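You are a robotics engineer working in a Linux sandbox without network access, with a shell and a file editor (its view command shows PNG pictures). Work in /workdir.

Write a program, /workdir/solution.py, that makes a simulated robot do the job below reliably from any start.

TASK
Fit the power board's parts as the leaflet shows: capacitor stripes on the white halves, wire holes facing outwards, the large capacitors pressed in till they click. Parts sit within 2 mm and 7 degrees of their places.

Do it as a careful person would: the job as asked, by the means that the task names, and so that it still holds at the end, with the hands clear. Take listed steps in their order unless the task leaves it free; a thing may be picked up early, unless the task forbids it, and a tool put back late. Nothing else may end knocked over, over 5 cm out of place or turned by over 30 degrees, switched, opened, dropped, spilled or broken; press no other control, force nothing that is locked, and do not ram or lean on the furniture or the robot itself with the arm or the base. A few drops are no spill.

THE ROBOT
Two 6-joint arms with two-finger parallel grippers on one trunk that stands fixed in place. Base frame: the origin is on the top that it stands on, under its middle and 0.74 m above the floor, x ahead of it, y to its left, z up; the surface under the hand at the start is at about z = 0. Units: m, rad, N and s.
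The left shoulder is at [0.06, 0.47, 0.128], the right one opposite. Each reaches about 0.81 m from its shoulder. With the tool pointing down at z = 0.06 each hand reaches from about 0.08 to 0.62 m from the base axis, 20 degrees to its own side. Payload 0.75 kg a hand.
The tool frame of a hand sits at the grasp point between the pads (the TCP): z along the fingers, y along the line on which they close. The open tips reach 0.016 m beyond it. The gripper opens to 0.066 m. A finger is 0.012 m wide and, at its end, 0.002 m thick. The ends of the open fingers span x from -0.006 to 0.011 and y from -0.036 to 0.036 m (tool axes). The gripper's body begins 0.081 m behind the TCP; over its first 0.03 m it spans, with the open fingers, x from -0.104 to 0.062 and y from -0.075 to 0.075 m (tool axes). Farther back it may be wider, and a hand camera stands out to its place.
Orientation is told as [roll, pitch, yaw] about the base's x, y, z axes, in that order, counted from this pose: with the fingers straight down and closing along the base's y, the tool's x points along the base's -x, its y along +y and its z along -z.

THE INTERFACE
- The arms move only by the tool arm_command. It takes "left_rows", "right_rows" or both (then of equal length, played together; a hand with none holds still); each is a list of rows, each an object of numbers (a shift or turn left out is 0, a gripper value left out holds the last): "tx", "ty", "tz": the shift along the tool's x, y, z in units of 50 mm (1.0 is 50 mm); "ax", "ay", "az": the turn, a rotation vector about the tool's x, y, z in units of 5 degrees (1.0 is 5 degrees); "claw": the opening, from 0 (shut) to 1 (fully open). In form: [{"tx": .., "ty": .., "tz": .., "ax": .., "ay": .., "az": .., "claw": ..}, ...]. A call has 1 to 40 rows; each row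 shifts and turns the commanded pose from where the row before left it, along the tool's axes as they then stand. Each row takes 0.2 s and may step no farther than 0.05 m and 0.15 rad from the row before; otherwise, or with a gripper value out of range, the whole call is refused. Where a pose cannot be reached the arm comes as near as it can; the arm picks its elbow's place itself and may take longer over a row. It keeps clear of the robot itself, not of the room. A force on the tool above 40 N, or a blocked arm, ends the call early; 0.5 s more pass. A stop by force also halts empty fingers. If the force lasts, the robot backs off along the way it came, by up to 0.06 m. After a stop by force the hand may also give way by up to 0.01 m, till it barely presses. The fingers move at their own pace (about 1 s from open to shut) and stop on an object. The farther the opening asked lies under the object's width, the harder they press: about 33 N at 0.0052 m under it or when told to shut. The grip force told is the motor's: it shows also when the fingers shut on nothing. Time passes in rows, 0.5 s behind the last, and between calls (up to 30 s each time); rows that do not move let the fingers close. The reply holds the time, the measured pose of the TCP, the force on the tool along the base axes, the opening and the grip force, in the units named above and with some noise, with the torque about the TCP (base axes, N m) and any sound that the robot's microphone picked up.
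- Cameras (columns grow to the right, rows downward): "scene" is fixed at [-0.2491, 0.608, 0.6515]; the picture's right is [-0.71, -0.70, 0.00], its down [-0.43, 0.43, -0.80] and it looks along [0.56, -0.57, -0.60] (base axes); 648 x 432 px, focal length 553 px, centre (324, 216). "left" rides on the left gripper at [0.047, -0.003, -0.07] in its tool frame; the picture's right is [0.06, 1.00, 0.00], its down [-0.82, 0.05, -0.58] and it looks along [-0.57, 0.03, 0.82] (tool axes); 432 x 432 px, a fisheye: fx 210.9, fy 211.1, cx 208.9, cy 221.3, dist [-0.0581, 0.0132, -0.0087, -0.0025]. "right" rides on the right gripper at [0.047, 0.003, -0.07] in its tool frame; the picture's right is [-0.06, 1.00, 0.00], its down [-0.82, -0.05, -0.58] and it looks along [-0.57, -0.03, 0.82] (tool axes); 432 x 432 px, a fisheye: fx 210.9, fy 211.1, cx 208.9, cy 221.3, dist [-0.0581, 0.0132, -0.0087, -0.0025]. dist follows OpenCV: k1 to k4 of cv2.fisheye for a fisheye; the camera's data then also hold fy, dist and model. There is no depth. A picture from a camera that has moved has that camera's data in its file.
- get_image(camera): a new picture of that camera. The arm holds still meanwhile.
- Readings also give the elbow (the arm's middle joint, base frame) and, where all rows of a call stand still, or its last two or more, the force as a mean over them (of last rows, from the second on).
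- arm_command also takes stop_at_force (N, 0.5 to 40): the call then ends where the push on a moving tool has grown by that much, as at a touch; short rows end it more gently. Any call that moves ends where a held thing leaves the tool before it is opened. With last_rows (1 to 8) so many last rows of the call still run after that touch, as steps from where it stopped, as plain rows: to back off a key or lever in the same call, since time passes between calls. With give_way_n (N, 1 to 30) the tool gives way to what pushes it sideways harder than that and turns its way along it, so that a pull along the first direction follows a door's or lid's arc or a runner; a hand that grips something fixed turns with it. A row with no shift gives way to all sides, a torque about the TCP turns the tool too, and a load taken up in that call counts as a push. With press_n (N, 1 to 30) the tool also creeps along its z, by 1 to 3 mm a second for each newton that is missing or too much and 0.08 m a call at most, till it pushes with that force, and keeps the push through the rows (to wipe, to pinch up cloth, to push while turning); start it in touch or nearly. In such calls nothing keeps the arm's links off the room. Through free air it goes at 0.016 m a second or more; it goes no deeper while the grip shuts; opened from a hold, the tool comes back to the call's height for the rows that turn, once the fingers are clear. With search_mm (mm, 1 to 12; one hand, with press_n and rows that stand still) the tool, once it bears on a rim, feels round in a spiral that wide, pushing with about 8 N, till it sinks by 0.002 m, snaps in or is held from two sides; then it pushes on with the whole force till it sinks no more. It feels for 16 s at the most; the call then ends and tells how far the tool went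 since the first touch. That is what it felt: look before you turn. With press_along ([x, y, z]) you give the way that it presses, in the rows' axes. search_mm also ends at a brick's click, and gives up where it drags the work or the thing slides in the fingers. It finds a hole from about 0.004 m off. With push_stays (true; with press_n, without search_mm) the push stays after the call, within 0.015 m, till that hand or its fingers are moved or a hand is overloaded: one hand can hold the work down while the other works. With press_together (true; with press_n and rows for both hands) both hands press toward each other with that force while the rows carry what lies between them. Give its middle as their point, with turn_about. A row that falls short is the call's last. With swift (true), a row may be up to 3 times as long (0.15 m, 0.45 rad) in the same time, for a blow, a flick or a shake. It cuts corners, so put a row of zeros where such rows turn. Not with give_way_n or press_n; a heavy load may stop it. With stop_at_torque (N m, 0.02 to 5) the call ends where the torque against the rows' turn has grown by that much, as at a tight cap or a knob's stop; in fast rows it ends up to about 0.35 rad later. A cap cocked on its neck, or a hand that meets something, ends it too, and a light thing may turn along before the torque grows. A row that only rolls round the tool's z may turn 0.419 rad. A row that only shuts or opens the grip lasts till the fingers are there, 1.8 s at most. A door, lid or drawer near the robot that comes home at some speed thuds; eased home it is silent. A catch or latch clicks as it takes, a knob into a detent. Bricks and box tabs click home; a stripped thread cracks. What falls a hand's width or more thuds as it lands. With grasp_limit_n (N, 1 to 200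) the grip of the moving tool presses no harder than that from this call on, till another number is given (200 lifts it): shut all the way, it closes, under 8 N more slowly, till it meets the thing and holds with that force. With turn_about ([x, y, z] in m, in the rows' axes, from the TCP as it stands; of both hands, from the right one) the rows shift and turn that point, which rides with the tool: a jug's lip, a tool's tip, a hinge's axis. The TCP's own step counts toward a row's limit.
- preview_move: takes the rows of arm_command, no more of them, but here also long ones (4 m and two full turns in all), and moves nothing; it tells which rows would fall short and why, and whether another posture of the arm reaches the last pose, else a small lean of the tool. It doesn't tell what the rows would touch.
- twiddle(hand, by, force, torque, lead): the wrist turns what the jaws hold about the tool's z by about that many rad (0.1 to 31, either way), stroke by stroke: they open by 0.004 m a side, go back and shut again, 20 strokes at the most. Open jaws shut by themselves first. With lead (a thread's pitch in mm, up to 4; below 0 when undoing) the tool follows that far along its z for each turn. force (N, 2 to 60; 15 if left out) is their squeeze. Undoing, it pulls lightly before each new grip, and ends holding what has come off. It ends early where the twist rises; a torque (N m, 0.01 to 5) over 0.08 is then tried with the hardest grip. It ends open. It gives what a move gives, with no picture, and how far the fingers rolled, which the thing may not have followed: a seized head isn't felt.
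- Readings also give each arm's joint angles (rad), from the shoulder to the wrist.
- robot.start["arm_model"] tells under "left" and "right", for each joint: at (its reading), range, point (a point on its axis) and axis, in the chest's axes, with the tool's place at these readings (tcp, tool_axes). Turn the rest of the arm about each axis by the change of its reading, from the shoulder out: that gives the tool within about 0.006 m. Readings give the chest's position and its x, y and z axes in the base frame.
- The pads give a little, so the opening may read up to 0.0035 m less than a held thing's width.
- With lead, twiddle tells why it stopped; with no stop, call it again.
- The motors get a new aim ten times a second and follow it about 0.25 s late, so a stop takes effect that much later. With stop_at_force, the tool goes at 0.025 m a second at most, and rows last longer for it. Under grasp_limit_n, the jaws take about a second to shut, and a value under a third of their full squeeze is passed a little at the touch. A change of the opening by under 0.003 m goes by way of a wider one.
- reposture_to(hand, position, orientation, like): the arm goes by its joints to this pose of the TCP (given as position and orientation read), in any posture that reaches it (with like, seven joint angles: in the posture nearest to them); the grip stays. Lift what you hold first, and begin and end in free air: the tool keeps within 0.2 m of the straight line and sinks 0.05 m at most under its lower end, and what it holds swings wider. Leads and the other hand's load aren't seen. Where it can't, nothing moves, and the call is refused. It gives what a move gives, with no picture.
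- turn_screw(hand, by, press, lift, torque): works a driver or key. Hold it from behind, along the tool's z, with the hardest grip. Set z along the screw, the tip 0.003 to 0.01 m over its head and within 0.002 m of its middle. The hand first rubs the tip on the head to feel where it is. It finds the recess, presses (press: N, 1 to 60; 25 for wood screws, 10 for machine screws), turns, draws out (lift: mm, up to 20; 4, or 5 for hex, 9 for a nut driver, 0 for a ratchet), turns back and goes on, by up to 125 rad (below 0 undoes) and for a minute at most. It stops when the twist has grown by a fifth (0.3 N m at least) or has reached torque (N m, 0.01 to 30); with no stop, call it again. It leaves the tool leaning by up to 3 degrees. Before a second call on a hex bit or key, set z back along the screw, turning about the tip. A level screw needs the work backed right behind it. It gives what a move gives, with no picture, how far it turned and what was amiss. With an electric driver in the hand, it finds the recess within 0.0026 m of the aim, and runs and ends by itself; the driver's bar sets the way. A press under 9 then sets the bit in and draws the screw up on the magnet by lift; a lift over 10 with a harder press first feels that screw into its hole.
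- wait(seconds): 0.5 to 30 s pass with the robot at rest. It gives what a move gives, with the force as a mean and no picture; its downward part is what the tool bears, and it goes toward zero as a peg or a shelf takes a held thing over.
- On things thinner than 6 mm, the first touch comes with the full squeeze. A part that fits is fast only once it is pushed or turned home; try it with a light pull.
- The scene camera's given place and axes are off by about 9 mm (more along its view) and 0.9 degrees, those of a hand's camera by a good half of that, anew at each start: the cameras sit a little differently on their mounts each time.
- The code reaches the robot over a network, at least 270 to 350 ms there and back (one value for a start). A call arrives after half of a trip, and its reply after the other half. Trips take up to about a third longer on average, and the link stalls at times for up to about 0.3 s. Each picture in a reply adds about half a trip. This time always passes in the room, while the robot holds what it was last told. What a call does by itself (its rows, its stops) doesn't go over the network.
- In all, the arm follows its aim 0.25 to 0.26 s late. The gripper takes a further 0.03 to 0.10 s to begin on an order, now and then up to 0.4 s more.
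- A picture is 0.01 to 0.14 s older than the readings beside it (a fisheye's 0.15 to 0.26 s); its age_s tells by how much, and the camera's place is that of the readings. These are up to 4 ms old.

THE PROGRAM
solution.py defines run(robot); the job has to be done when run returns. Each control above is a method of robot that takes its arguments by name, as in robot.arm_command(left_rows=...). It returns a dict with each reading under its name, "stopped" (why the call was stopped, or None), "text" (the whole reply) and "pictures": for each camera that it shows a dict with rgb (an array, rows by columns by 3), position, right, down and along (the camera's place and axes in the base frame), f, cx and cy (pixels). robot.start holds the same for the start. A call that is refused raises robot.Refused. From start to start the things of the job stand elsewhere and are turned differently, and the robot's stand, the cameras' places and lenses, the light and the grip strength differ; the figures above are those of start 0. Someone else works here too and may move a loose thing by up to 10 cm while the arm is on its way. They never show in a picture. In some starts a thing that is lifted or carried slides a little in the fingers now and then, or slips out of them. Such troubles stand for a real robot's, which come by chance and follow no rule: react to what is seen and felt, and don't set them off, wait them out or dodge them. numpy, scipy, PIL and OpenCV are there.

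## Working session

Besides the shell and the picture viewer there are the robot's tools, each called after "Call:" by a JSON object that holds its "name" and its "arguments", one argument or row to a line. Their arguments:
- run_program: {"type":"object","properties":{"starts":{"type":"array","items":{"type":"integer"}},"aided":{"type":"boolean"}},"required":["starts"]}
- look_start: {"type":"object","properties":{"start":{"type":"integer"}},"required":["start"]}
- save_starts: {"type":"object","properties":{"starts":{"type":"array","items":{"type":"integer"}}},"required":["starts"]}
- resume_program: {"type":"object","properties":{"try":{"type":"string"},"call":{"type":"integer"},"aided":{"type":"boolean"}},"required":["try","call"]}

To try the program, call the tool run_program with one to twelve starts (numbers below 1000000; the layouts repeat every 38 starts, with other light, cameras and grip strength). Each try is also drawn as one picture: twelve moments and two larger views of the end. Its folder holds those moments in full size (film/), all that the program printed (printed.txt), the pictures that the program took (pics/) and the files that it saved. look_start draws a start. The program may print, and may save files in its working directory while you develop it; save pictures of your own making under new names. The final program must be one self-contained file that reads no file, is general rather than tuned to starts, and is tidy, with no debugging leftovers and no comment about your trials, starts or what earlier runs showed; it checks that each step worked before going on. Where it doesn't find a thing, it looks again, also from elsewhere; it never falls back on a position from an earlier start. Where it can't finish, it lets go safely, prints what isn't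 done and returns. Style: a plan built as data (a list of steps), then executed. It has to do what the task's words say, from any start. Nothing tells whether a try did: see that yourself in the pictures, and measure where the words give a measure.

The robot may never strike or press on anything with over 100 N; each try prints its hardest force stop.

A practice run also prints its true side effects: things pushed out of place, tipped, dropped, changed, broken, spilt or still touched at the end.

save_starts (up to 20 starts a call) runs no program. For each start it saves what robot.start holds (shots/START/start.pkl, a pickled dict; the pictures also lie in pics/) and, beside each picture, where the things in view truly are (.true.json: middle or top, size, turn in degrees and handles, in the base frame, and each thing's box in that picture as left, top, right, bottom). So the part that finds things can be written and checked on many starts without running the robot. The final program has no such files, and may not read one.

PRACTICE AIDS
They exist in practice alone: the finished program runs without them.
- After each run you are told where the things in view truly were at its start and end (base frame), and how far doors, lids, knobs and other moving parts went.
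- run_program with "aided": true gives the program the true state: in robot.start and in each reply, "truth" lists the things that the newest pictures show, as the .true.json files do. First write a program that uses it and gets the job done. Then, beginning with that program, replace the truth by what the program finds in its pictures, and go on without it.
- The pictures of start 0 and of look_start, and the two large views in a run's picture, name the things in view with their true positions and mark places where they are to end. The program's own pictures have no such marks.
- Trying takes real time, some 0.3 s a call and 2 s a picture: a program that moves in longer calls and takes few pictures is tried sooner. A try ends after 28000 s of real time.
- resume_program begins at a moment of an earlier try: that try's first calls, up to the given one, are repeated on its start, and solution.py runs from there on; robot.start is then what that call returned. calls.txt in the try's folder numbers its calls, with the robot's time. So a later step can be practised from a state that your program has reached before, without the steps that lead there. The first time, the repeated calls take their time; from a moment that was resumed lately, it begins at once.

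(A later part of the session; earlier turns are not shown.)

```bash
cd /workdir; cat src/65_grasps.py src/70_handling.py
```

```text
# ---------------------------------------------------------------- ways to hold a part

STAND_OFF = shift(z=-0.04)
LIFTED = shift(z=0.046)
PAD_POINTS = np.array([(x, 0, z) for x in (1, 5, 9) for z in (15, 11, 7, 3, -1, -5)]) * MM


@dataclass(eq=False)
class Grasp:
    """The tool's pose in a part's frame, the part's width between the pads, and how poor a hold that is."""
    pose: np.ndarray
    width: float
    cost: float = 0.0
    plain: bool = False
    made: bool = False

    @cached_property
    def shut(self):
        return hand(self.width).at(self.pose)

    @cached_property
    def ajar(self):
        return hand(self.width + 0.009).at(self.pose)


def make_grasp(kind, spin, lean, flip, height, back):
    """Fingers that close along a spin of the part's x, lean about that line, and stop short of a point of its axis."""
    across, side, _ = rz(spin * DEG).T
    width, depth = kind.size[:2] if kind.round else abs(np.array([across, side])) @ kind.size
    along = -np.cos(lean * DEG) * UP - np.sin(lean * DEG) * side
    R = np.stack([np.cross(flip * across, along), flip * across, along], 1)
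    G = pose(R, UP * height - along * back - R @ PAD)
    pad = moved(G, PAD_POINTS)
    touching = (abs(pad @ side) < (0.005 if kind.round else depth / 2)) & (pad[:, 2] > 0) & (pad[:, 2] < kind.shoulder)
    cost = 1 - touching.mean() + back / (0.005 if kind.round else 0.02) + max(height - 0.012, 0) / 0.05
    return Grasp(G, width, cost, plain=spin % 90 == 0 and lean % 45 == 0)


@lru_cache(maxsize=1)
def grasps_of(kind):
    """Ways to hold a kind of part. Each is a list of grasps that reach less and less far over it."""
    heights = np.linspace(0.005, kind.shoulder - 0.005, 2 + int(kind.shoulder / 0.015))
    return [[make_grasp(kind, spin, lean, flip, height, back * MM) for back in (0, 1.2, 2.4, 3.6)]
            for spin in range(0, 180, 30 if kind.round else 90) for lean in range(-180, 180, 15)
            for flip in (1, -1) for height in heights]


def tilt_of(tool):
    return np.arccos(np.clip(-tool[2, 2], -1, 1))


def crowding(room, enough):
    """The cost of having less than enough room."""
    return 2 * max(0.0, 1 - room / enough) ** 2


def strain(q):
    """The cost of a posture that is near the end of a joint's range."""
    return 0.5 * (np.maximum(0, 1 - np.minimum(q - EASY_LOW, EASY_HIGH - q) / 0.25) ** 2).sum()


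@dataclass
class Hold:
    """An arm's grasp in a chain from hand to hand, with the cost so far."""
    cost: float
    arm: Arm
    grasp: Grasp
    before: "Hold" = None
    opening: float = 0.0

    def chain(self):
        return (self.before.chain() if self.before else []) + [self]


class Route:
    """Finds the holds, from hand to hand, that bring a part from where it is to its place."""

    def __init__(self, cell, part, goals=()):
        self.cell, self.part, self.passing = cell, part, 3.0 + 1.5 * part.passes
        self.fixed = TABLE + POST + cell.fixtures + together(other.solids() for other in cell.parts if other.fitted)
        self.others = together(other.solids() for other in cell.parts if other.loose and other is not part)
        self.spin = np.eye(4)
        if part.kind.round:
            closing = part.pose[1, :3] if part.holder else np.cross(part.pose[2, :3], UP)
            self.spin = pose(rz(np.arctan2(closing[1], closing[0])))
        self.goals = [goal @ self.spin for goal in goals]
        self.rest = shift(z=-part.foot * (abs(part.foot) < 0.004)) @ part.pose @ self.spin

    def picking(self, arm, grasp):
        """The hold that picks the part up in this way, or None."""
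        tool = self.rest @ grasp.pose
        if tilt_of(tool) > 55 * DEG or fingers(grasp.width + 0.007).at(tool).bounds[0][:, 2].min() < 0.0012:
            return None
        postures = [arm.reach(M) for M in (tool, tool @ STAND_OFF, LIFTED @ tool)]
        if any(q is None for q in postures):
            return None
        cost = grasp.cost + 0.8 * (tilt_of(tool) / (45 * DEG)) ** 2 + strain(postures[0])
        cost += 2 * sum(distance < 0.03 and angle < 25 * DEG for distance, angle in (apart(M, tool) for M in self.cell.tried))
        options = []
        for margin, penalty in ((0.006, 0), (0.003, 0.5)):
            opening = grasp.width + 2 * margin
            front = arm.bodies(postures[0], hand(opening))[0]
            firm, loose = front.gap(self.fixed[1:]), front.gap(self.others)
            if firm > 0.0008 and loose > -0.003:
                options.append(Hold(cost + penalty + crowding(firm, 0.003) + crowding(loose, 0.003), arm, grasp, None, opening))
            if min(firm, loose) > 0.003:
                break
        return min(options, key=lambda hold: hold.cost, default=None)

    def placing(self, arm, grasp):
        """The cost of fitting the part with this grasp, and the part's pose for it. A grasp once made may be worse."""
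        options = [(np.inf, None)]
        for goal in self.goals:
            tool = shift(z=0.003 * grasp.made) @ goal @ grasp.pose
            q = arm.reach(tool) if tilt_of(tool) < (48 + 7 * grasp.made) * DEG else None
            if q is not None and arm.reach(LIFTED @ tool) is not None:
                room = clearance(arm, q, hand(grasp.width + 0.005), self.fixed + self.others)
                if room > 0.0005:
                    cost = 3.5 * (tilt_of(tool) / (45 * DEG)) ** 2 + crowding(room, 0.004) + strain(q)
                    options.append((cost, goal @ inverse(self.spin)))
        return min(options, key=lambda option: option[0])

    def starts(self):
        """The holds to begin with, the best first."""
        if self.part.holder:
            arm = self.part.holder
            return [Hold(0.0, arm, Grasp(inverse(self.part.pose @ self.spin), arm.opening + MM, made=True))]
        holds = [next(filter(None, (self.picking(arm, grasp) for grasp in grasps)), None)
                 for arm in self.cell.arms for grasps in grasps_of(self.part.kind)]
        return sorted(filter(None, holds), key=lambda hold: hold.cost)

    def passed(self, holds, arm, grasp):
        """The hold that takes the part over from the best of these holds, or None."""
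        best = None
        for hold in holds:
            cost = hold.cost + self.passing + grasp.cost
            if best and cost >= best.cost:
                break
            parallel = hold.grasp.pose[:3, 2] @ grasp.pose[:3, 2]
            if hold.arm is not arm and parallel < 0.3:
                room = hold.grasp.shut.gap(grasp.ajar)
                room = room if room < 0.001 else min(room, hold.grasp.ajar.gap(grasp.shut))
                cost += crowding(room, 0.006) + parallel ** 2
                if room > 0.001 and (not best or cost < best.cost):
                    best = Hold(cost, arm, grasp, hold, grasp.width + 0.009)
        return best

    def find(self):
        """The cheapest chain of up to three holds, or an empty one."""
        holds, grasps = self.starts(), [grasps[0] for grasps in grasps_of(self.part.kind)]
        cost, best = min(((hold.cost + self.placing(hold.arm, hold.grasp)[0], hold) for hold in holds),
                         key=lambda option: option[0], default=(np.inf, None))
        ends = None
        for passes in (1, 2):
            if not holds or cost < holds[0].cost + self.passing + 0.5:
                break
            ends = ends or sorted(((self.placing(arm, grasp)[0] + grasp.cost, arm, grasp)
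                                   for arm in self.cell.arms for grasp in grasps), key=lambda end: end[0])
            for rest, arm, grasp in ends:
                last = self.passed([hold for hold in holds if hold.cost + self.passing + rest < cost], arm, grasp)
                if last and last.cost - grasp.cost + rest < cost:
                    cost, best = last.cost - grasp.cost + rest, last
            if passes == 1 and cost > holds[0].cost + 2 * self.passing + 1:
                holds = [self.passed(holds[:60], arm, grasp) for arm in self.cell.arms for grasp in grasps if grasp.plain]
                holds = sorted(filter(None, holds), key=lambda hold: hold.cost)
            else:
                break
        return best.chain() if np.isfinite(cost) else []


# ---------------------------------------------------------------- handling a part

ROLLS = np.array([-135, -45, 45, 135]) * DEG
ROLLING_HAND = column(118, (-145, -84)) + column(84, (-225, -62)) + prism(
    rectangle((-45, 45), (-45, 45), -64), rectangle((-30, 30), (-30, 30), 20))
FINGERTIPS = shift(x=0.005, z=0.016)
SHADED = 2.5


def meeting_options():
    """Costs, places and turns for two hands that meet, the best first."""
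    options = [((swing / 50) ** 2 + (lean / 40) ** 2 + (tip / 25) ** 2 + ((z - 0.1) / 0.07) ** 2 + 8 * dx,
                np.array([dx, 0, z]), rz(swing * DEG) @ ry(lean * DEG) @ rx(tip * DEG))
               for swing in (0, 20, -20, 40, -40, 60, -60) for lean in (0, 22, -22, 45, -45, 90, -90, 180)
               for tip in (0, 15, -15) for z in (0.1, 0.135, 0.18, 0.25) for dx in (0, 0.04, 0.12)]
    return sorted(options, key=lambda option: option[0])


MEETINGS = meeting_options()


def same_spin(seen, before):
    """A round part's pose, turned about its own axis to lie as near as it can to an earlier one."""
    R = seen[:3, :3].T @ before[:3, :3]
    return seen @ pose(rz(np.arctan2(R[1, 0] - R[0, 1], R[0, 0] + R[1, 1])))


class Hands(Bench):
    """Picks parts up, looks at them in the hand and passes them on."""

    def __init__(self, robot):
        super().__init__(robot)
        self.tried = []

    @staticmethod
    def where(part):
        return part.holder.here() @ part.pose if part.holder else part.pose

    def spot(self, arm, part):
        """The pose of a part right before the fingers, as this arm's camera sees it."""
        kind, before = part.kind, self.where(part)
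        centre, reach = moved(before, kind.middle), 0.01 if part.holder else 0.007
        glimpse = Glimpse(self.look(arm), centre, kind.radius + 0.02, 0.1 * MM, blockers=self.solids(None, part), lenience=2)
        doubt = [0.05] * 3 + [0.004] * 3 if part.holder else [0.03, 0.03, 0.1, 0.004, 0.004, 0.0012]
        fits = Fits(kind, [glimpse], before[:3, :3], centre, doubt).shake(8, 0.05, 0.002)
        fits.scan(disc(reach, 0.001) @ glimpse.axes.T, 8).draw(3, 2).shake(4, 0.04, 0.001).draw(2, 1.5, 1.2, 1).rank(1, 1)
        if fits.share[0] < 0.25 or np.linalg.norm(fits.centre[0] - centre) > reach + 0.002 * bool(part.holder):
            raise Trouble(f"the {kind.name} does not show where it was")
        return same_spin(fits.pose(), before) if kind.round else fits.pose()

    def close_on(self, hold, part, grasp):
        """Brings a hand's fingers round a part, guided by its camera, and shuts them."""
        arm = hold.arm
        self.travel(arm, arm.reach(self.where(part) @ grasp @ STAND_OFF), hold.opening, rest=2)
        seen = self.spot(arm, part)
        tool = seen @ grasp
        arm.move([tool @ shift(z=-0.028), tool @ shift(z=-0.004)], rest=1, stop_at_force=30)
        arm.move([tool], rest=1)
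        if arm.settle(tool, within(2.5, 1.3, 1)) > 4:
            raise Trouble(f"the fingers did not get round the {part.kind.name}")
        arm.grip(0.0)
        if not -0.0045 < arm.opening - hold.grasp.width < 0.002:
            self.let_go(arm, hold.opening)
            raise Trouble(f"the fingers missed the {part.kind.name}")
        part.pose, part.holder, part.width, part.measured = inverse(arm.here()) @ seen, arm, arm.opening, False
        part.pose = shift(y=-part.centre[1]) @ part.pose

    @staticmethod
    def let_go(arm, opening):
        """Opens the fingers and draws them back."""
        arm.grip(opening)
        arm.move([arm.here() @ STAND_OFF], step=0.02, rest=1)

    def release(self, part):
        """Leaves a held part where it is."""
        arm = part.holder
        arm.bear(0)
        part.pose, part.holder = self.where(part), None
        self.let_go(arm, part.width + 0.008)

    def pick(self, hold, part, spin):
        grasp = spin @ hold.grasp.pose
        self.tried.append(part.pose @ grasp)
        self.close_on(hold, part, grasp)
        hold.arm.move([LIFTED @ hold.arm.here()])

    def slide(self, part, view):
        """How far a part has slid in the fingers, across the sight of its hand's camera."""
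        glimpse = Glimpse(view, part.centre, part.kind.radius + 0.014, MM, part.holder.here(), lenience=SHADED)
        steps = np.arange(-8, 8.1, 0.25)[:, None] * MM * unit(np.cross(glimpse.axes[:, 2], AXES[1]))
        fits = Fits(part.kind, [glimpse], [part.pose[:3, :3]] * len(steps), part.centre + steps, 1.0).rank(1.2, 1)
        return np.linalg.norm(fits.centre[0] - part.centre) if fits.share[0] > 0.1 else np.inf

    def meeting(self, giver, relative, fit):
        """Postures for both arms in which the taker's tool has this pose in the giver's, and which fit accepts."""
        taker, a, b = self.other(giver), UP, relative[:3, 2]
        across = unit(a - b)
        down = unit(a + b + 1e-3 * np.cross(across, AXES[0] + AXES[1] / 3))
        own = np.stack([np.cross(across, down), across, down], 1)
        ideal = np.diag([-giver.sign, giver.sign, -1.0]) @ own.T
        ground = np.array([max(self.board[0, 3] - 0.125, 0.1), 0, 0])
        scenery, best = self.scenery(), (np.inf, None)
        for cost, place, turned in MEETINGS:
            if cost >= best[0]:
                break
            tool = pose(turned @ ideal, ground + place)
            mine = giver.joints(tool)
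            theirs = None if mine is None else taker.reach(tool @ relative)
            if theirs is not None:
                cost += strain(theirs) + fit(mine, theirs, scenery)
                best = min(best, (cost, (mine, theirs)), key=lambda option: option[0])
        if not np.isfinite(best[0]):
            raise Trouble("the hands find no place to meet")
        return best[1]

    def inspect(self, part):
        """Measures how a part sits in the fingers, from the other camera's views of it as the wrist rolls."""
        giver, kind = part.holder, part.kind
        taker = self.other(giver)
        R = ry((140, 115, 150)[part.troubles % 3] * DEG)
        relative = pose(R, UP * part.centre[2] - R @ (SIGHT * 0.12 + taker.mount[:3, 3]))

        def fit(mine, theirs, scenery):
            if np.any(mine[:5] < EASY_LOW[:5]) or np.any(mine[:5] > EASY_HIGH[:5]):
                return np.inf
            rolling = ROLLING_HAND + part.solids()
            room = min(clearance(giver, mine, rolling, scenery), clearance(taker, theirs, hand(FULL_OPENING), scenery))
            return strain(np.r_[mine[:5], 0]) if room > 0.012 else np.inf

        mine, theirs = self.meeting(giver, relative, fit)
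        rolls = (ROLLS + (0, 25, -25)[part.troubles % 3] * DEG)[::1 if giver.at[5] < 0 else -1]
        self.travel(giver, np.r_[mine[:5], rolls[0]], rest=2)
        self.travel(taker, theirs, FULL_OPENING, rest=2)
        glimpses = [Glimpse(self.look(giver), part.centre, kind.radius + 0.02, 0.15 * MM, giver.here(), lenience=2)]
        for roll in rolls:
            if roll != rolls[0]:
                giver.follow(giver.joint_line(giver.at, np.r_[giver.at[:5], roll]), rest=2)
            glimpses.append(Glimpse(self.look(taker), part.centre, kind.radius + 0.022, 0.15 * MM, giver.here(), True, lenience=2))
        fits = fit_held(kind, glimpses, part.pose)
        if fits.share[0] < 0.2:
            raise Trouble(f"the {kind.name} does not show in the fingers")
        part.pose, part.measured = fits.pose(), True

    def hand_over(self, hold, part, spin):
        giver, taker, grasp = part.holder, hold.arm, spin @ hold.grasp.pose
        relative = part.pose @ grasp

        def fit(mine, theirs, scenery):
            tool = giver.tool(mine)
            back, away = taker.reach(tool @ relative @ STAND_OFF), giver.reach(tool @ STAND_OFF)
            if back is None or away is None or giver.reach(tool) is None:
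                return np.inf
            carried = self.carried(giver), hand(hold.opening)
            room = min(clearance(giver, mine, carried[0], scenery), clearance(taker, theirs, carried[1], scenery),
                       clearance(giver, away, carried[0], scenery), clearance(taker, back, carried[1], scenery))
            return strain(mine) if room > 0.012 else np.inf

        self.travel(giver, self.meeting(giver, relative, fit)[0], rest=1)
        if self.slide(part, self.look(giver)) > 0.002:
            self.inspect(part)
            return
        self.close_on(hold, part, grasp)
        part.passes += 1
        self.let_go(giver, giver.opening + 0.01)

    def put_down(self, part):
        """Lays a held part on a free place of the table."""
        arm, options = part.holder, []
        load, things = self.carried(arm, part.width + 0.008), self.scenery()[1:] + arm.base
        for x, y in itertools.product(np.arange(0.1, 0.45, 0.05), np.arange(0.05, 0.45, 0.05) * SIDE[arm.side]):
            room = column(20, (0, 30)).at(shift(x, y)).gap(things)
            for tilt, R in LOOKS if room > 0.01 else ():
                depth, own = (-solids.at(pose(R)).bounds[0][:, 2].min() for solids in (load, part.solids()))
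                options.append((tilt / 45 + (depth - own) / 0.003 - room / 0.02, pose(R, (x, y, depth + 0.0015))))
        for _, tool in sorted(options, key=lambda option: option[0]):
            postures = [arm.reach(M) for M in (LIFTED @ tool, tool, tool @ STAND_OFF)]
            if all(q is not None and clearance(arm, q, load, things) > 0.008 for q in postures):
                self.travel(arm, postures[0])
                arm.move([tool], rest=1, free=False)
                self.release(part)
                return
        raise Trouble(f"no free place for the {part.kind.name}")

    def poking(self, part, points):
        """An arm, and its tool's poses that bring the shut fingertips to these points at a part, or None."""
        scenery, options = self.scenery(part), []
        for arm, (tilt, R) in itertools.product(self.arms, LOOKS):
            tools = [pose(R, point) @ inverse(FINGERTIPS) for point in points]
            postures = [arm.reach(M) for M in [LIFTED @ tools[0]] + tools]
            if all(q is not None for q in postures):
                cost = tilt / 15 + strain(postures[1]) + 0.1 * effort(arm.at, postures[0])
                options.append((cost, arm, tools, postures))
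        for _, arm, tools, postures in sorted(options, key=lambda option: option[0]):
            if all(clearance(arm, q, hand(0.0), scenery) > 0.002 for q in postures):
                return arm, tools
        return None

    def shove(self, part):
        """Pushes a part that can't be grasped where it lies to where it has more room."""
        things, solids = self.scenery(part)[1:] + together(arm.base for arm in self.arms), part.solids()
        inward = unit((self.nearest_arm(part.centre).shoulder + (0.2, 0, 0) - part.centre) * [1, 1, 0])

        def promise(way):
            return min(solids.at(shift(*way * 0.035 + UP * 0.003)).gap(things), 0.02) + 0.004 * way @ inward

        for way in sorted(ROUND[::2, :, 0], key=promise, reverse=True):
            behind = ((part.centre - solids.corners) @ way).max() + 0.012
            start = (part.centre - way * behind) * [1, 1, 0] + UP * (max(part.foot, 0) + 0.005)
            plan = self.poking(part, [start, start + way * 0.04])
            if plan:
                arm, tools = plan
                self.travel(arm, arm.reach(LIFTED @ tools[0]), 0.0)
                arm.move(tools + [shift(*-way * 0.008) @ LIFTED @ tools[1]], step=0.006, stop_at_force=25)
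                part.pose = shift(*way * 0.032) @ part.pose
                return
        raise Trouble(f"there is no way to get at the {part.kind.name}")
```

```bash
cd /workdir; cat src/72_blocks.py src/75_fitting.py src/80_job.py
```

```text
# ---------------------------------------------------------------- parts that stick in a block

# Rounds of rocking. Each stroke: its side, how far the part has risen (mm), and the push that holds the block (N).
PRY = [(1, 0, 12), (-1, 0, 12), (0, 3, 6)]
WIGGLE = [(1, 2, 0), (-1, 3, 0), (1, 4.5, 0), (-1, 6, 0), (0, 7, 0)]
ROCKING = [PRY, WIGGLE, PRY + WIGGLE]


def rocked(grasp, angle, rise):
    """The tool's pose in a part's first frame, when it has tipped that part onto an edge under one finger."""
    axis = np.cross(UP, grasp.pose[:3, 1])
    return shift(z=rise + grasp.width / 2 * abs(np.sin(angle))) @ pose(turn(axis * angle)) @ grasp.pose


class Puller(Hands):
    """Gets parts out of a block that would come up with them."""

    def block_under(self, part):
        """The block on which a part stands upright, or None."""
        blocks = (self.blocks[i:i + 1] for i in range(len(self.blocks.corners)))
        stands = part.pose[2, 2] > 0.85 and part.foot > 0.003
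        return next((block for block in blocks if stands and block.gap(speck(part.pose[:3, 3])) < 0.006), None)

    def swing(self, route, hold, side):
        """How far a hold can tip a part to one side."""
        for angle in np.array([34, 28, 22, 16]) * DEG:
            postures = [hold.arm.reach(route.rest @ rocked(hold.grasp, side * angle * share, 0.001)) for share in (1, 0.5)]
            if all(q is not None and abs(q - postures[0]).max() < 1 and
                   clearance(hold.arm, q, hand(hold.grasp.width), route.fixed + route.others) > 0.001 for q in postures):
                return angle
        return 0.0

    def rocking_hold(self, route, block):
        """The best deep hold for rocking a part along its pins and along the block, with its swing to each side."""
        kind, options = route.part.kind, []
        height = max(kind.shoulder - 0.019, min(kind.shoulder - 0.003, 0.012))
        pins, middle = moved(inverse(route.spin), kind.pins), route.rest[:3, 3] * [1, 1, 0] + UP * 0.006
        for arm, spin, lean, flip in itertools.product(self.arms, range(0, 180, 30 if kind.round else 90),
                                                       (0, 15, -15, 30, -30), (1, -1)):
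            hold = route.picking(arm, make_grasp(kind, spin, lean, flip, height, 0.0))
            if hold:
                across = hold.grasp.pose[:3, 1]
                way = unit(route.rest[:3, :3] @ across * [1, 1, 0])
                span = 1 - sum(min(block.first_hit(middle - way * side / 2, way[None] * side)[0], 0.5) for side in (1, -1))
                swings = {side: self.swing(route, hold, side) for side in (1, -1)}
                cost = (hold.cost + 2 * max(0.0, 1 - span / 0.16) - 0.5 * np.ptp(pins @ across) / np.ptp(pins, axis=0).max()
                        - 3 * sum(swings.values()))
                options.append((cost, hold, swings))
        return min(options, key=lambda option: option[0])[1:] if options else (None, None)

    def comes_free(self, part, tool):
        """Lifts a part a little, and tells from two pictures whether its block stays down."""
        arm, patterns, sights = part.holder, [], []
        plane = shift(*(tool @ part.pose)[:2, 3], BLOCK_TOP)
        for height in (0.008, 0.019):
            arm.move([shift(z=height) @ tool], step=0.004, free=False, rest=2)
            blockers = self.solids() + part.solids().at(arm.here())
            rgb, seen = self.look(arm).flat(plane, (80, 80), 1.0, blockers)
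            patterns.append(tints(140 * rgb, np.full(3, 140.0)))
            sights.append(seen)
        pink = cv2.dilate(np.maximum(*(likeness(tint, "pink", 1.5) for tint in patterns)), np.ones((7, 7))) > 0.5
        seen = sights[0] * sights[1]
        before, after = (np.stack([detail(tint[..., 0], seen), 3 * detail(tint[..., 1], seen)]) * pink for tint in patterns)
        return agreement(before, after) > 0.7

    def pull_out(self, part, block):
        """Takes a part off a block. If its pins stick, it is rocked till they come out."""
        route = Route(self, part)
        hold, swings = self.rocking_hold(route, block)
        if not hold:
            raise Trouble(f"there is no room to rock the {part.kind.name}")
        arm, grasp = hold.arm, hold.grasp
        rounds = ROCKING if part.foot < BLOCK_TOP - 0.002 else [[]] + ROCKING
        self.tried.append(route.rest @ grasp.pose)
        self.close_on(hold, part, route.spin @ grasp.pose)
        tool = arm.here()
        frame, free = tool @ inverse(grasp.pose), False
        try:
            for strokes in rounds:
                now = np.zeros(2)
                for side, rise, push in strokes:
                    then = np.array([side * swings.get(side, 0), rise * MM])
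                    steps = np.linspace(now, then, 2 + int(abs(then - now)[0] / (6 * DEG)))[1:]
                    arm.move([frame @ rocked(grasp, *step) for step in steps], free=False, push=push, rest=1)
                    now = then
                free = self.comes_free(part, tool)
                if free:
                    break
                arm.move([shift(z=0.002) @ tool], step=0.004, free=False)
        finally:
            if not free:
                self.release(part)
        if not free:
            raise Trouble(f"the {part.kind.name} sticks in its block")
        arm.move([LIFTED @ tool])
        self.inspect(part)


# ---------------------------------------------------------------- fitting a part to the board

PIN_DEPTH = PIN_LENGTH * MM
PIN_TIPS = shift(z=-PIN_DEPTH)
CLICKING = "large capacitor"


@dataclass(eq=False)
class Place:
    """A place of the leaflet, the part that is in it, and whether that was seen to sit well."""
    name: str
    x: float
    y: float
    degrees: float
    part: Part = None
    clicked: bool = False
    done: bool = False

    def __str__(self):
        return f"the {self.name} at ({self.x}, {self.y}) mm of the board"

    def poses(self, board):
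        """The poses in which a part is right here."""
        return [board @ place_pose(self.x, self.y, self.degrees + angle) for angle in KINDS[self.name].turns]


class HoleSearch:
    """Where the holes may lie beside the aim, after the pins have missed them at some points."""

    STEP = 0.25 * MM
    GRID = np.stack(np.meshgrid(*[np.arange(-20, 21) * STEP] * 2), -1)

    def __init__(self):
        squared = (self.GRID ** 2).sum(-1)
        self.odds = np.exp(-squared / (2 * (0.7 * MM) ** 2)) + 0.04 * np.exp(-squared / (2 * (1.8 * MM) ** 2))

    def missed(self, point):
        self.odds *= 1 - 0.9 / (1 + (np.linalg.norm(self.GRID - point, axis=-1) / MM) ** 8)

    def best(self):
        return self.GRID.reshape(-1, 2)[cv2.GaussianBlur(self.odds, (0, 0), 0.9 * MM / self.STEP).argmax()]


class Fitter(Puller):
    """Puts held parts into the board and sees to it that they sit well."""

    def peck(self, part, aim):
        """Sets a part's pins down lightly on a point of the board. Tells where their tips end up."""
        arm, tips = part.holder, part.pose @ PIN_TIPS
        arm.move([shift(z=0.005) @ aim @ inverse(tips)], rest=1)
        arm.settle(aim, within(1.3, 0.45, 0.45), tips, loose=(1,), tries=3)
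        arm.sink(tips, aim[2, 3] - PIN_DEPTH)
        return (arm.here() @ tips)[:3, 3]

    def press(self, arm, tip, place):
        """Presses a part home: lightly, or ever harder till it clicks. A stop by force ends that."""
        with suppress(Trouble):
            for force in (10, 16, 21, 25) if place.name == CLICKING else (8,):
                if force < 12 or not arm.clicked:
                    arm.bear(force, tip)
        place.clicked |= arm.clicked

    def insert(self, part, place, goal):
        """Finds the holes with a held part's pins, presses it home and lets go."""
        arm, local, search = part.holder, inverse(self.board) @ goal, HoleSearch()
        arm.clicked = place.clicked = False
        for count in range(12):
            if count % 3 == 0:
                above = shift(z=0.014) if count else LIFTED
                if count:
                    arm.move([above @ goal @ inverse(part.pose)], rest=1)
                else:
                    self.travel(arm, arm.reach(above @ goal @ inverse(part.pose)), rest=2)
                view = self.look(arm)
                self.track_board(view)
                goal = self.board @ local
                if self.slide(part, view) > 0.0011:
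                    part.measured = False
                    arm.move([LIFTED @ goal @ inverse(part.pose)])
                    return
            tips = moved(inverse(goal), self.peck(part, goal @ shift(*search.best())))
            if tips[2] < -0.0025:
                break
            search.missed(tips[:2])
        else:
            self.board_in_doubt = True
            raise Trouble(f"the pins of the {place.name} did not find their holes")
        self.press(arm, part.pose, place)
        place.part, part.fitted = part, True
        self.release(part)

    def seating(self, place, views):
        """Where a fitted part is seen to be, in its place's frame, or None if it does not show there."""
        part, kind = place.part, place.part.kind
        goal = min(place.poses(self.board), key=lambda goal: apart(goal, part.pose)[1])
        centre, neighbours = moved(goal, kind.middle), self.solids(None, part)
        glimpses = [Glimpse(view, centre, kind.radius + 0.016, 0.3 * MM, blockers=neighbours, lenience=SHADED) for view in views]
        fits = Fits(kind, glimpses, [goal[:3, :3]] * 4, centre + np.arange(4)[:, None] * 0.002 * UP, [0.08, 0.08, 0.05, 0.0015, 0.0015, 0.003])
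        fits.vary(HALF_TURNS[:2]).shake(3, 0.06, 0.001)
        fits.bonus = 30.0 * (np.einsum("hij,ij->h", fits.R, goal[:3, :3]) > 2)
        fits.draw(3, 2, 1.5, 1.2, 1).rank(1, 1)
        if fits.share[0] < 0.25:
            return None
        return min((inverse(right) @ fits.pose() for right in place.poses(self.board)), key=lambda M: apart(M, np.eye(4))[1])

    def press_home(self, place, seen):
        """Presses on a fitted part's top with shut fingers."""
        part = place.part
        top = (place.poses(self.board)[0] @ shift(z=seen[2, 3] + part.kind.size[2]))[:3, 3]
        plan = self.poking(part, [top + UP * 0.003])
        if plan:
            arm, (tool,) = plan
            self.travel(arm, arm.reach(LIFTED @ tool), 0.0)
            arm.move([tool], rest=1)
            arm.settle(tool, within(3, 1, 1.5))
            arm.clicked = False
            arm.sink(FINGERTIPS, top[2] - seen[2, 3] - 0.003)
            self.press(arm, FINGERTIPS, place)
            arm.move([LIFTED @ tool])

    def confirm(self, place, views=()):
        """Looks whether a part sits well. It is pressed if it stands high, and counts as loose again if it is astray."""
        views, point = list(views), moved(place.poses(self.board)[0], place.part.kind.middle)
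        for pressed in (False, True):
            for count in (2, 4):
                for _ in range(count - len(views)):
                    views += filter(None, [self.look_at(self.nearest_arm(point), point, 0.13, views)])
                seen = self.seating(place, views)
                if seen is not None and sits_well(seen, 1.35 if pressed else 1):
                    break
            if seen is not None and sits_well(seen, 1.35 if pressed else 1) and (pressed or place.clicked or place.name != CLICKING):
                place.done, place.part.pose = True, min(place.poses(self.board), key=lambda goal: apart(goal, place.part.pose)[1])
                return
            if pressed or seen is None or np.hypot(*seen[:2, 3]) > 0.003 or apart(seen, np.eye(4))[1] > 20 * DEG:
                break
            self.press_home(place, seen)
            views = []
        place.part.fitted, place.part, place.done = False, None, False
        self.board_in_doubt = True
        raise Trouble(f"{place} does not sit well")


def sits_well(seen, slack):
    distance, angle = apart(seen, np.eye(4))
    return distance < slack * 0.0014 and angle < slack * 5 * DEG


# ---------------------------------------------------------------- the job

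class Job(Fitter):
    """The steps of the plan, and what to do when one of them fails."""

    def __init__(self, robot):
        super().__init__(robot)
        self.places = [Place(*entry) for entry in LEAFLET]

    def advance(self, place):
        """Makes the next move that brings a part to a place."""
        part = self.held(*self.arms)
        if part and (part.kind.name != place.name or part.troubles > 3):
            return self.put_down(part)
        if self.board_in_doubt:
            return self.find_board()
        if place.part:
            return self.confirm(place)
        part = part or self.locate(place.name, sum(other.name == place.name and not other.part for other in self.places))
        if part.loose and (block := self.block_under(part)):
            return self.pull_out(part, block)
        route = Route(self, part, place.poses(self.board))
        holds = route.find()
        if part.loose:
            holds = holds or route.starts()
            return self.pick(holds[0], part, route.spin) if holds else self.shove(part)
        if not part.measured and (len(holds) < 2 or part.troubles):
            return self.inspect(part)
        if len(holds) > 1:
            return self.hand_over(holds[1], part, route.spin)
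        if not holds:
            return self.put_down(part)
        return self.insert(part, place, route.placing(part.holder, holds[0].grasp)[1])

    def fit(self, place):
        for _ in range(16):
            if place.done:
                return
            self.advance(place)
        raise Trouble(f"no headway with {place}")

    def review(self):
        """Looks over the whole board from several sides, and again at any part that does not seem to sit well."""
        views = []
        for x in (-0.06, 0.0, 0.06):
            point, pair = moved(self.board, (x, 0, 0.015)), []
            for _ in range(2):
                pair += filter(None, [self.look_at(self.nearest_arm(point), point, 0.16, pair)])
            views += pair
        self.track_board(views[-1])
        for place in self.places:
            if place.part:
                seen = self.seating(place, best_views(views, place.part.centre, 4))
                place.done = seen is not None and sits_well(seen, 1)

    def draw_back(self):
        """Frees both hands and takes them out of the way."""
        if part := self.held(*self.arms):
            self.put_down(part)
        for arm in self.arms:
            self.park(arm)

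    def recover(self):
        """Gets the hands clear after a trouble, and looks for a part that has slipped out."""
        part, lost = self.held(*self.arms), False
        if part:
            part.troubles, part.measured = part.troubles + 1, False
            lost = part.holder.opening < part.width - 0.004
        if lost:
            part.pose, part.holder = self.where(part), None
            part.pose = shift(z=-part.foot) @ part.pose
        for arm in sorted(self.arms, key=lambda arm: bool(self.held(arm))):
            if clearance(arm, arm.at, self.carried(arm), self.scenery() + self.body(self.other(arm))) < 0.012:
                with suppress(Trouble):
                    if self.held(arm):
                        arm.move([LIFTED @ arm.here()])
                    else:
                        self.let_go(arm, arm.opening + 0.006)
        for arm in self.arms:
            self.park(arm)
        if lost:
            self.search(part.kind.name, part.centre)

    def attempt(self, step):
        """Does a step, again and again if it fails. Tells whether it was done."""
        for _ in range(step.tries):
            try:
                step.action(*step.arguments)
                return True
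            except (Trouble, self.robot.Refused) as trouble:
                print(f"{step.title}: {trouble}")
                with suppress(Trouble, self.robot.Refused):
                    self.recover()
        return False


@dataclass
class Step:
    """A step of the plan. Without one that is vital, those after it make no sense."""
    title: str
    action: Callable
    arguments: tuple = ()
    tries: int = 3
    vital: bool = False


def make_plan(job):
    return [
        Step("find the board and calibrate the arms", job.calibrate, vital=True),
        Step("find the parts", job.survey, vital=True),
        *(Step(f"fit {place}", job.fit, (place,), tries=8) for place in job.places),
        Step("look over the board", job.review),
        *(Step(f"make sure of {place}", job.fit, (place,), tries=4) for place in job.places),
    ]


def run(robot):
    job = Job(robot)
    try:
        for step in make_plan(job):
            if not job.attempt(step) and step.vital:
                break
    finally:
        job.attempt(Step("draw the hands back", job.draw_back))
        undone = [str(place) for place in job.places if not place.done]
        print("Not done: " + "; ".join(undone) if undone else "All parts are fitted.")
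```

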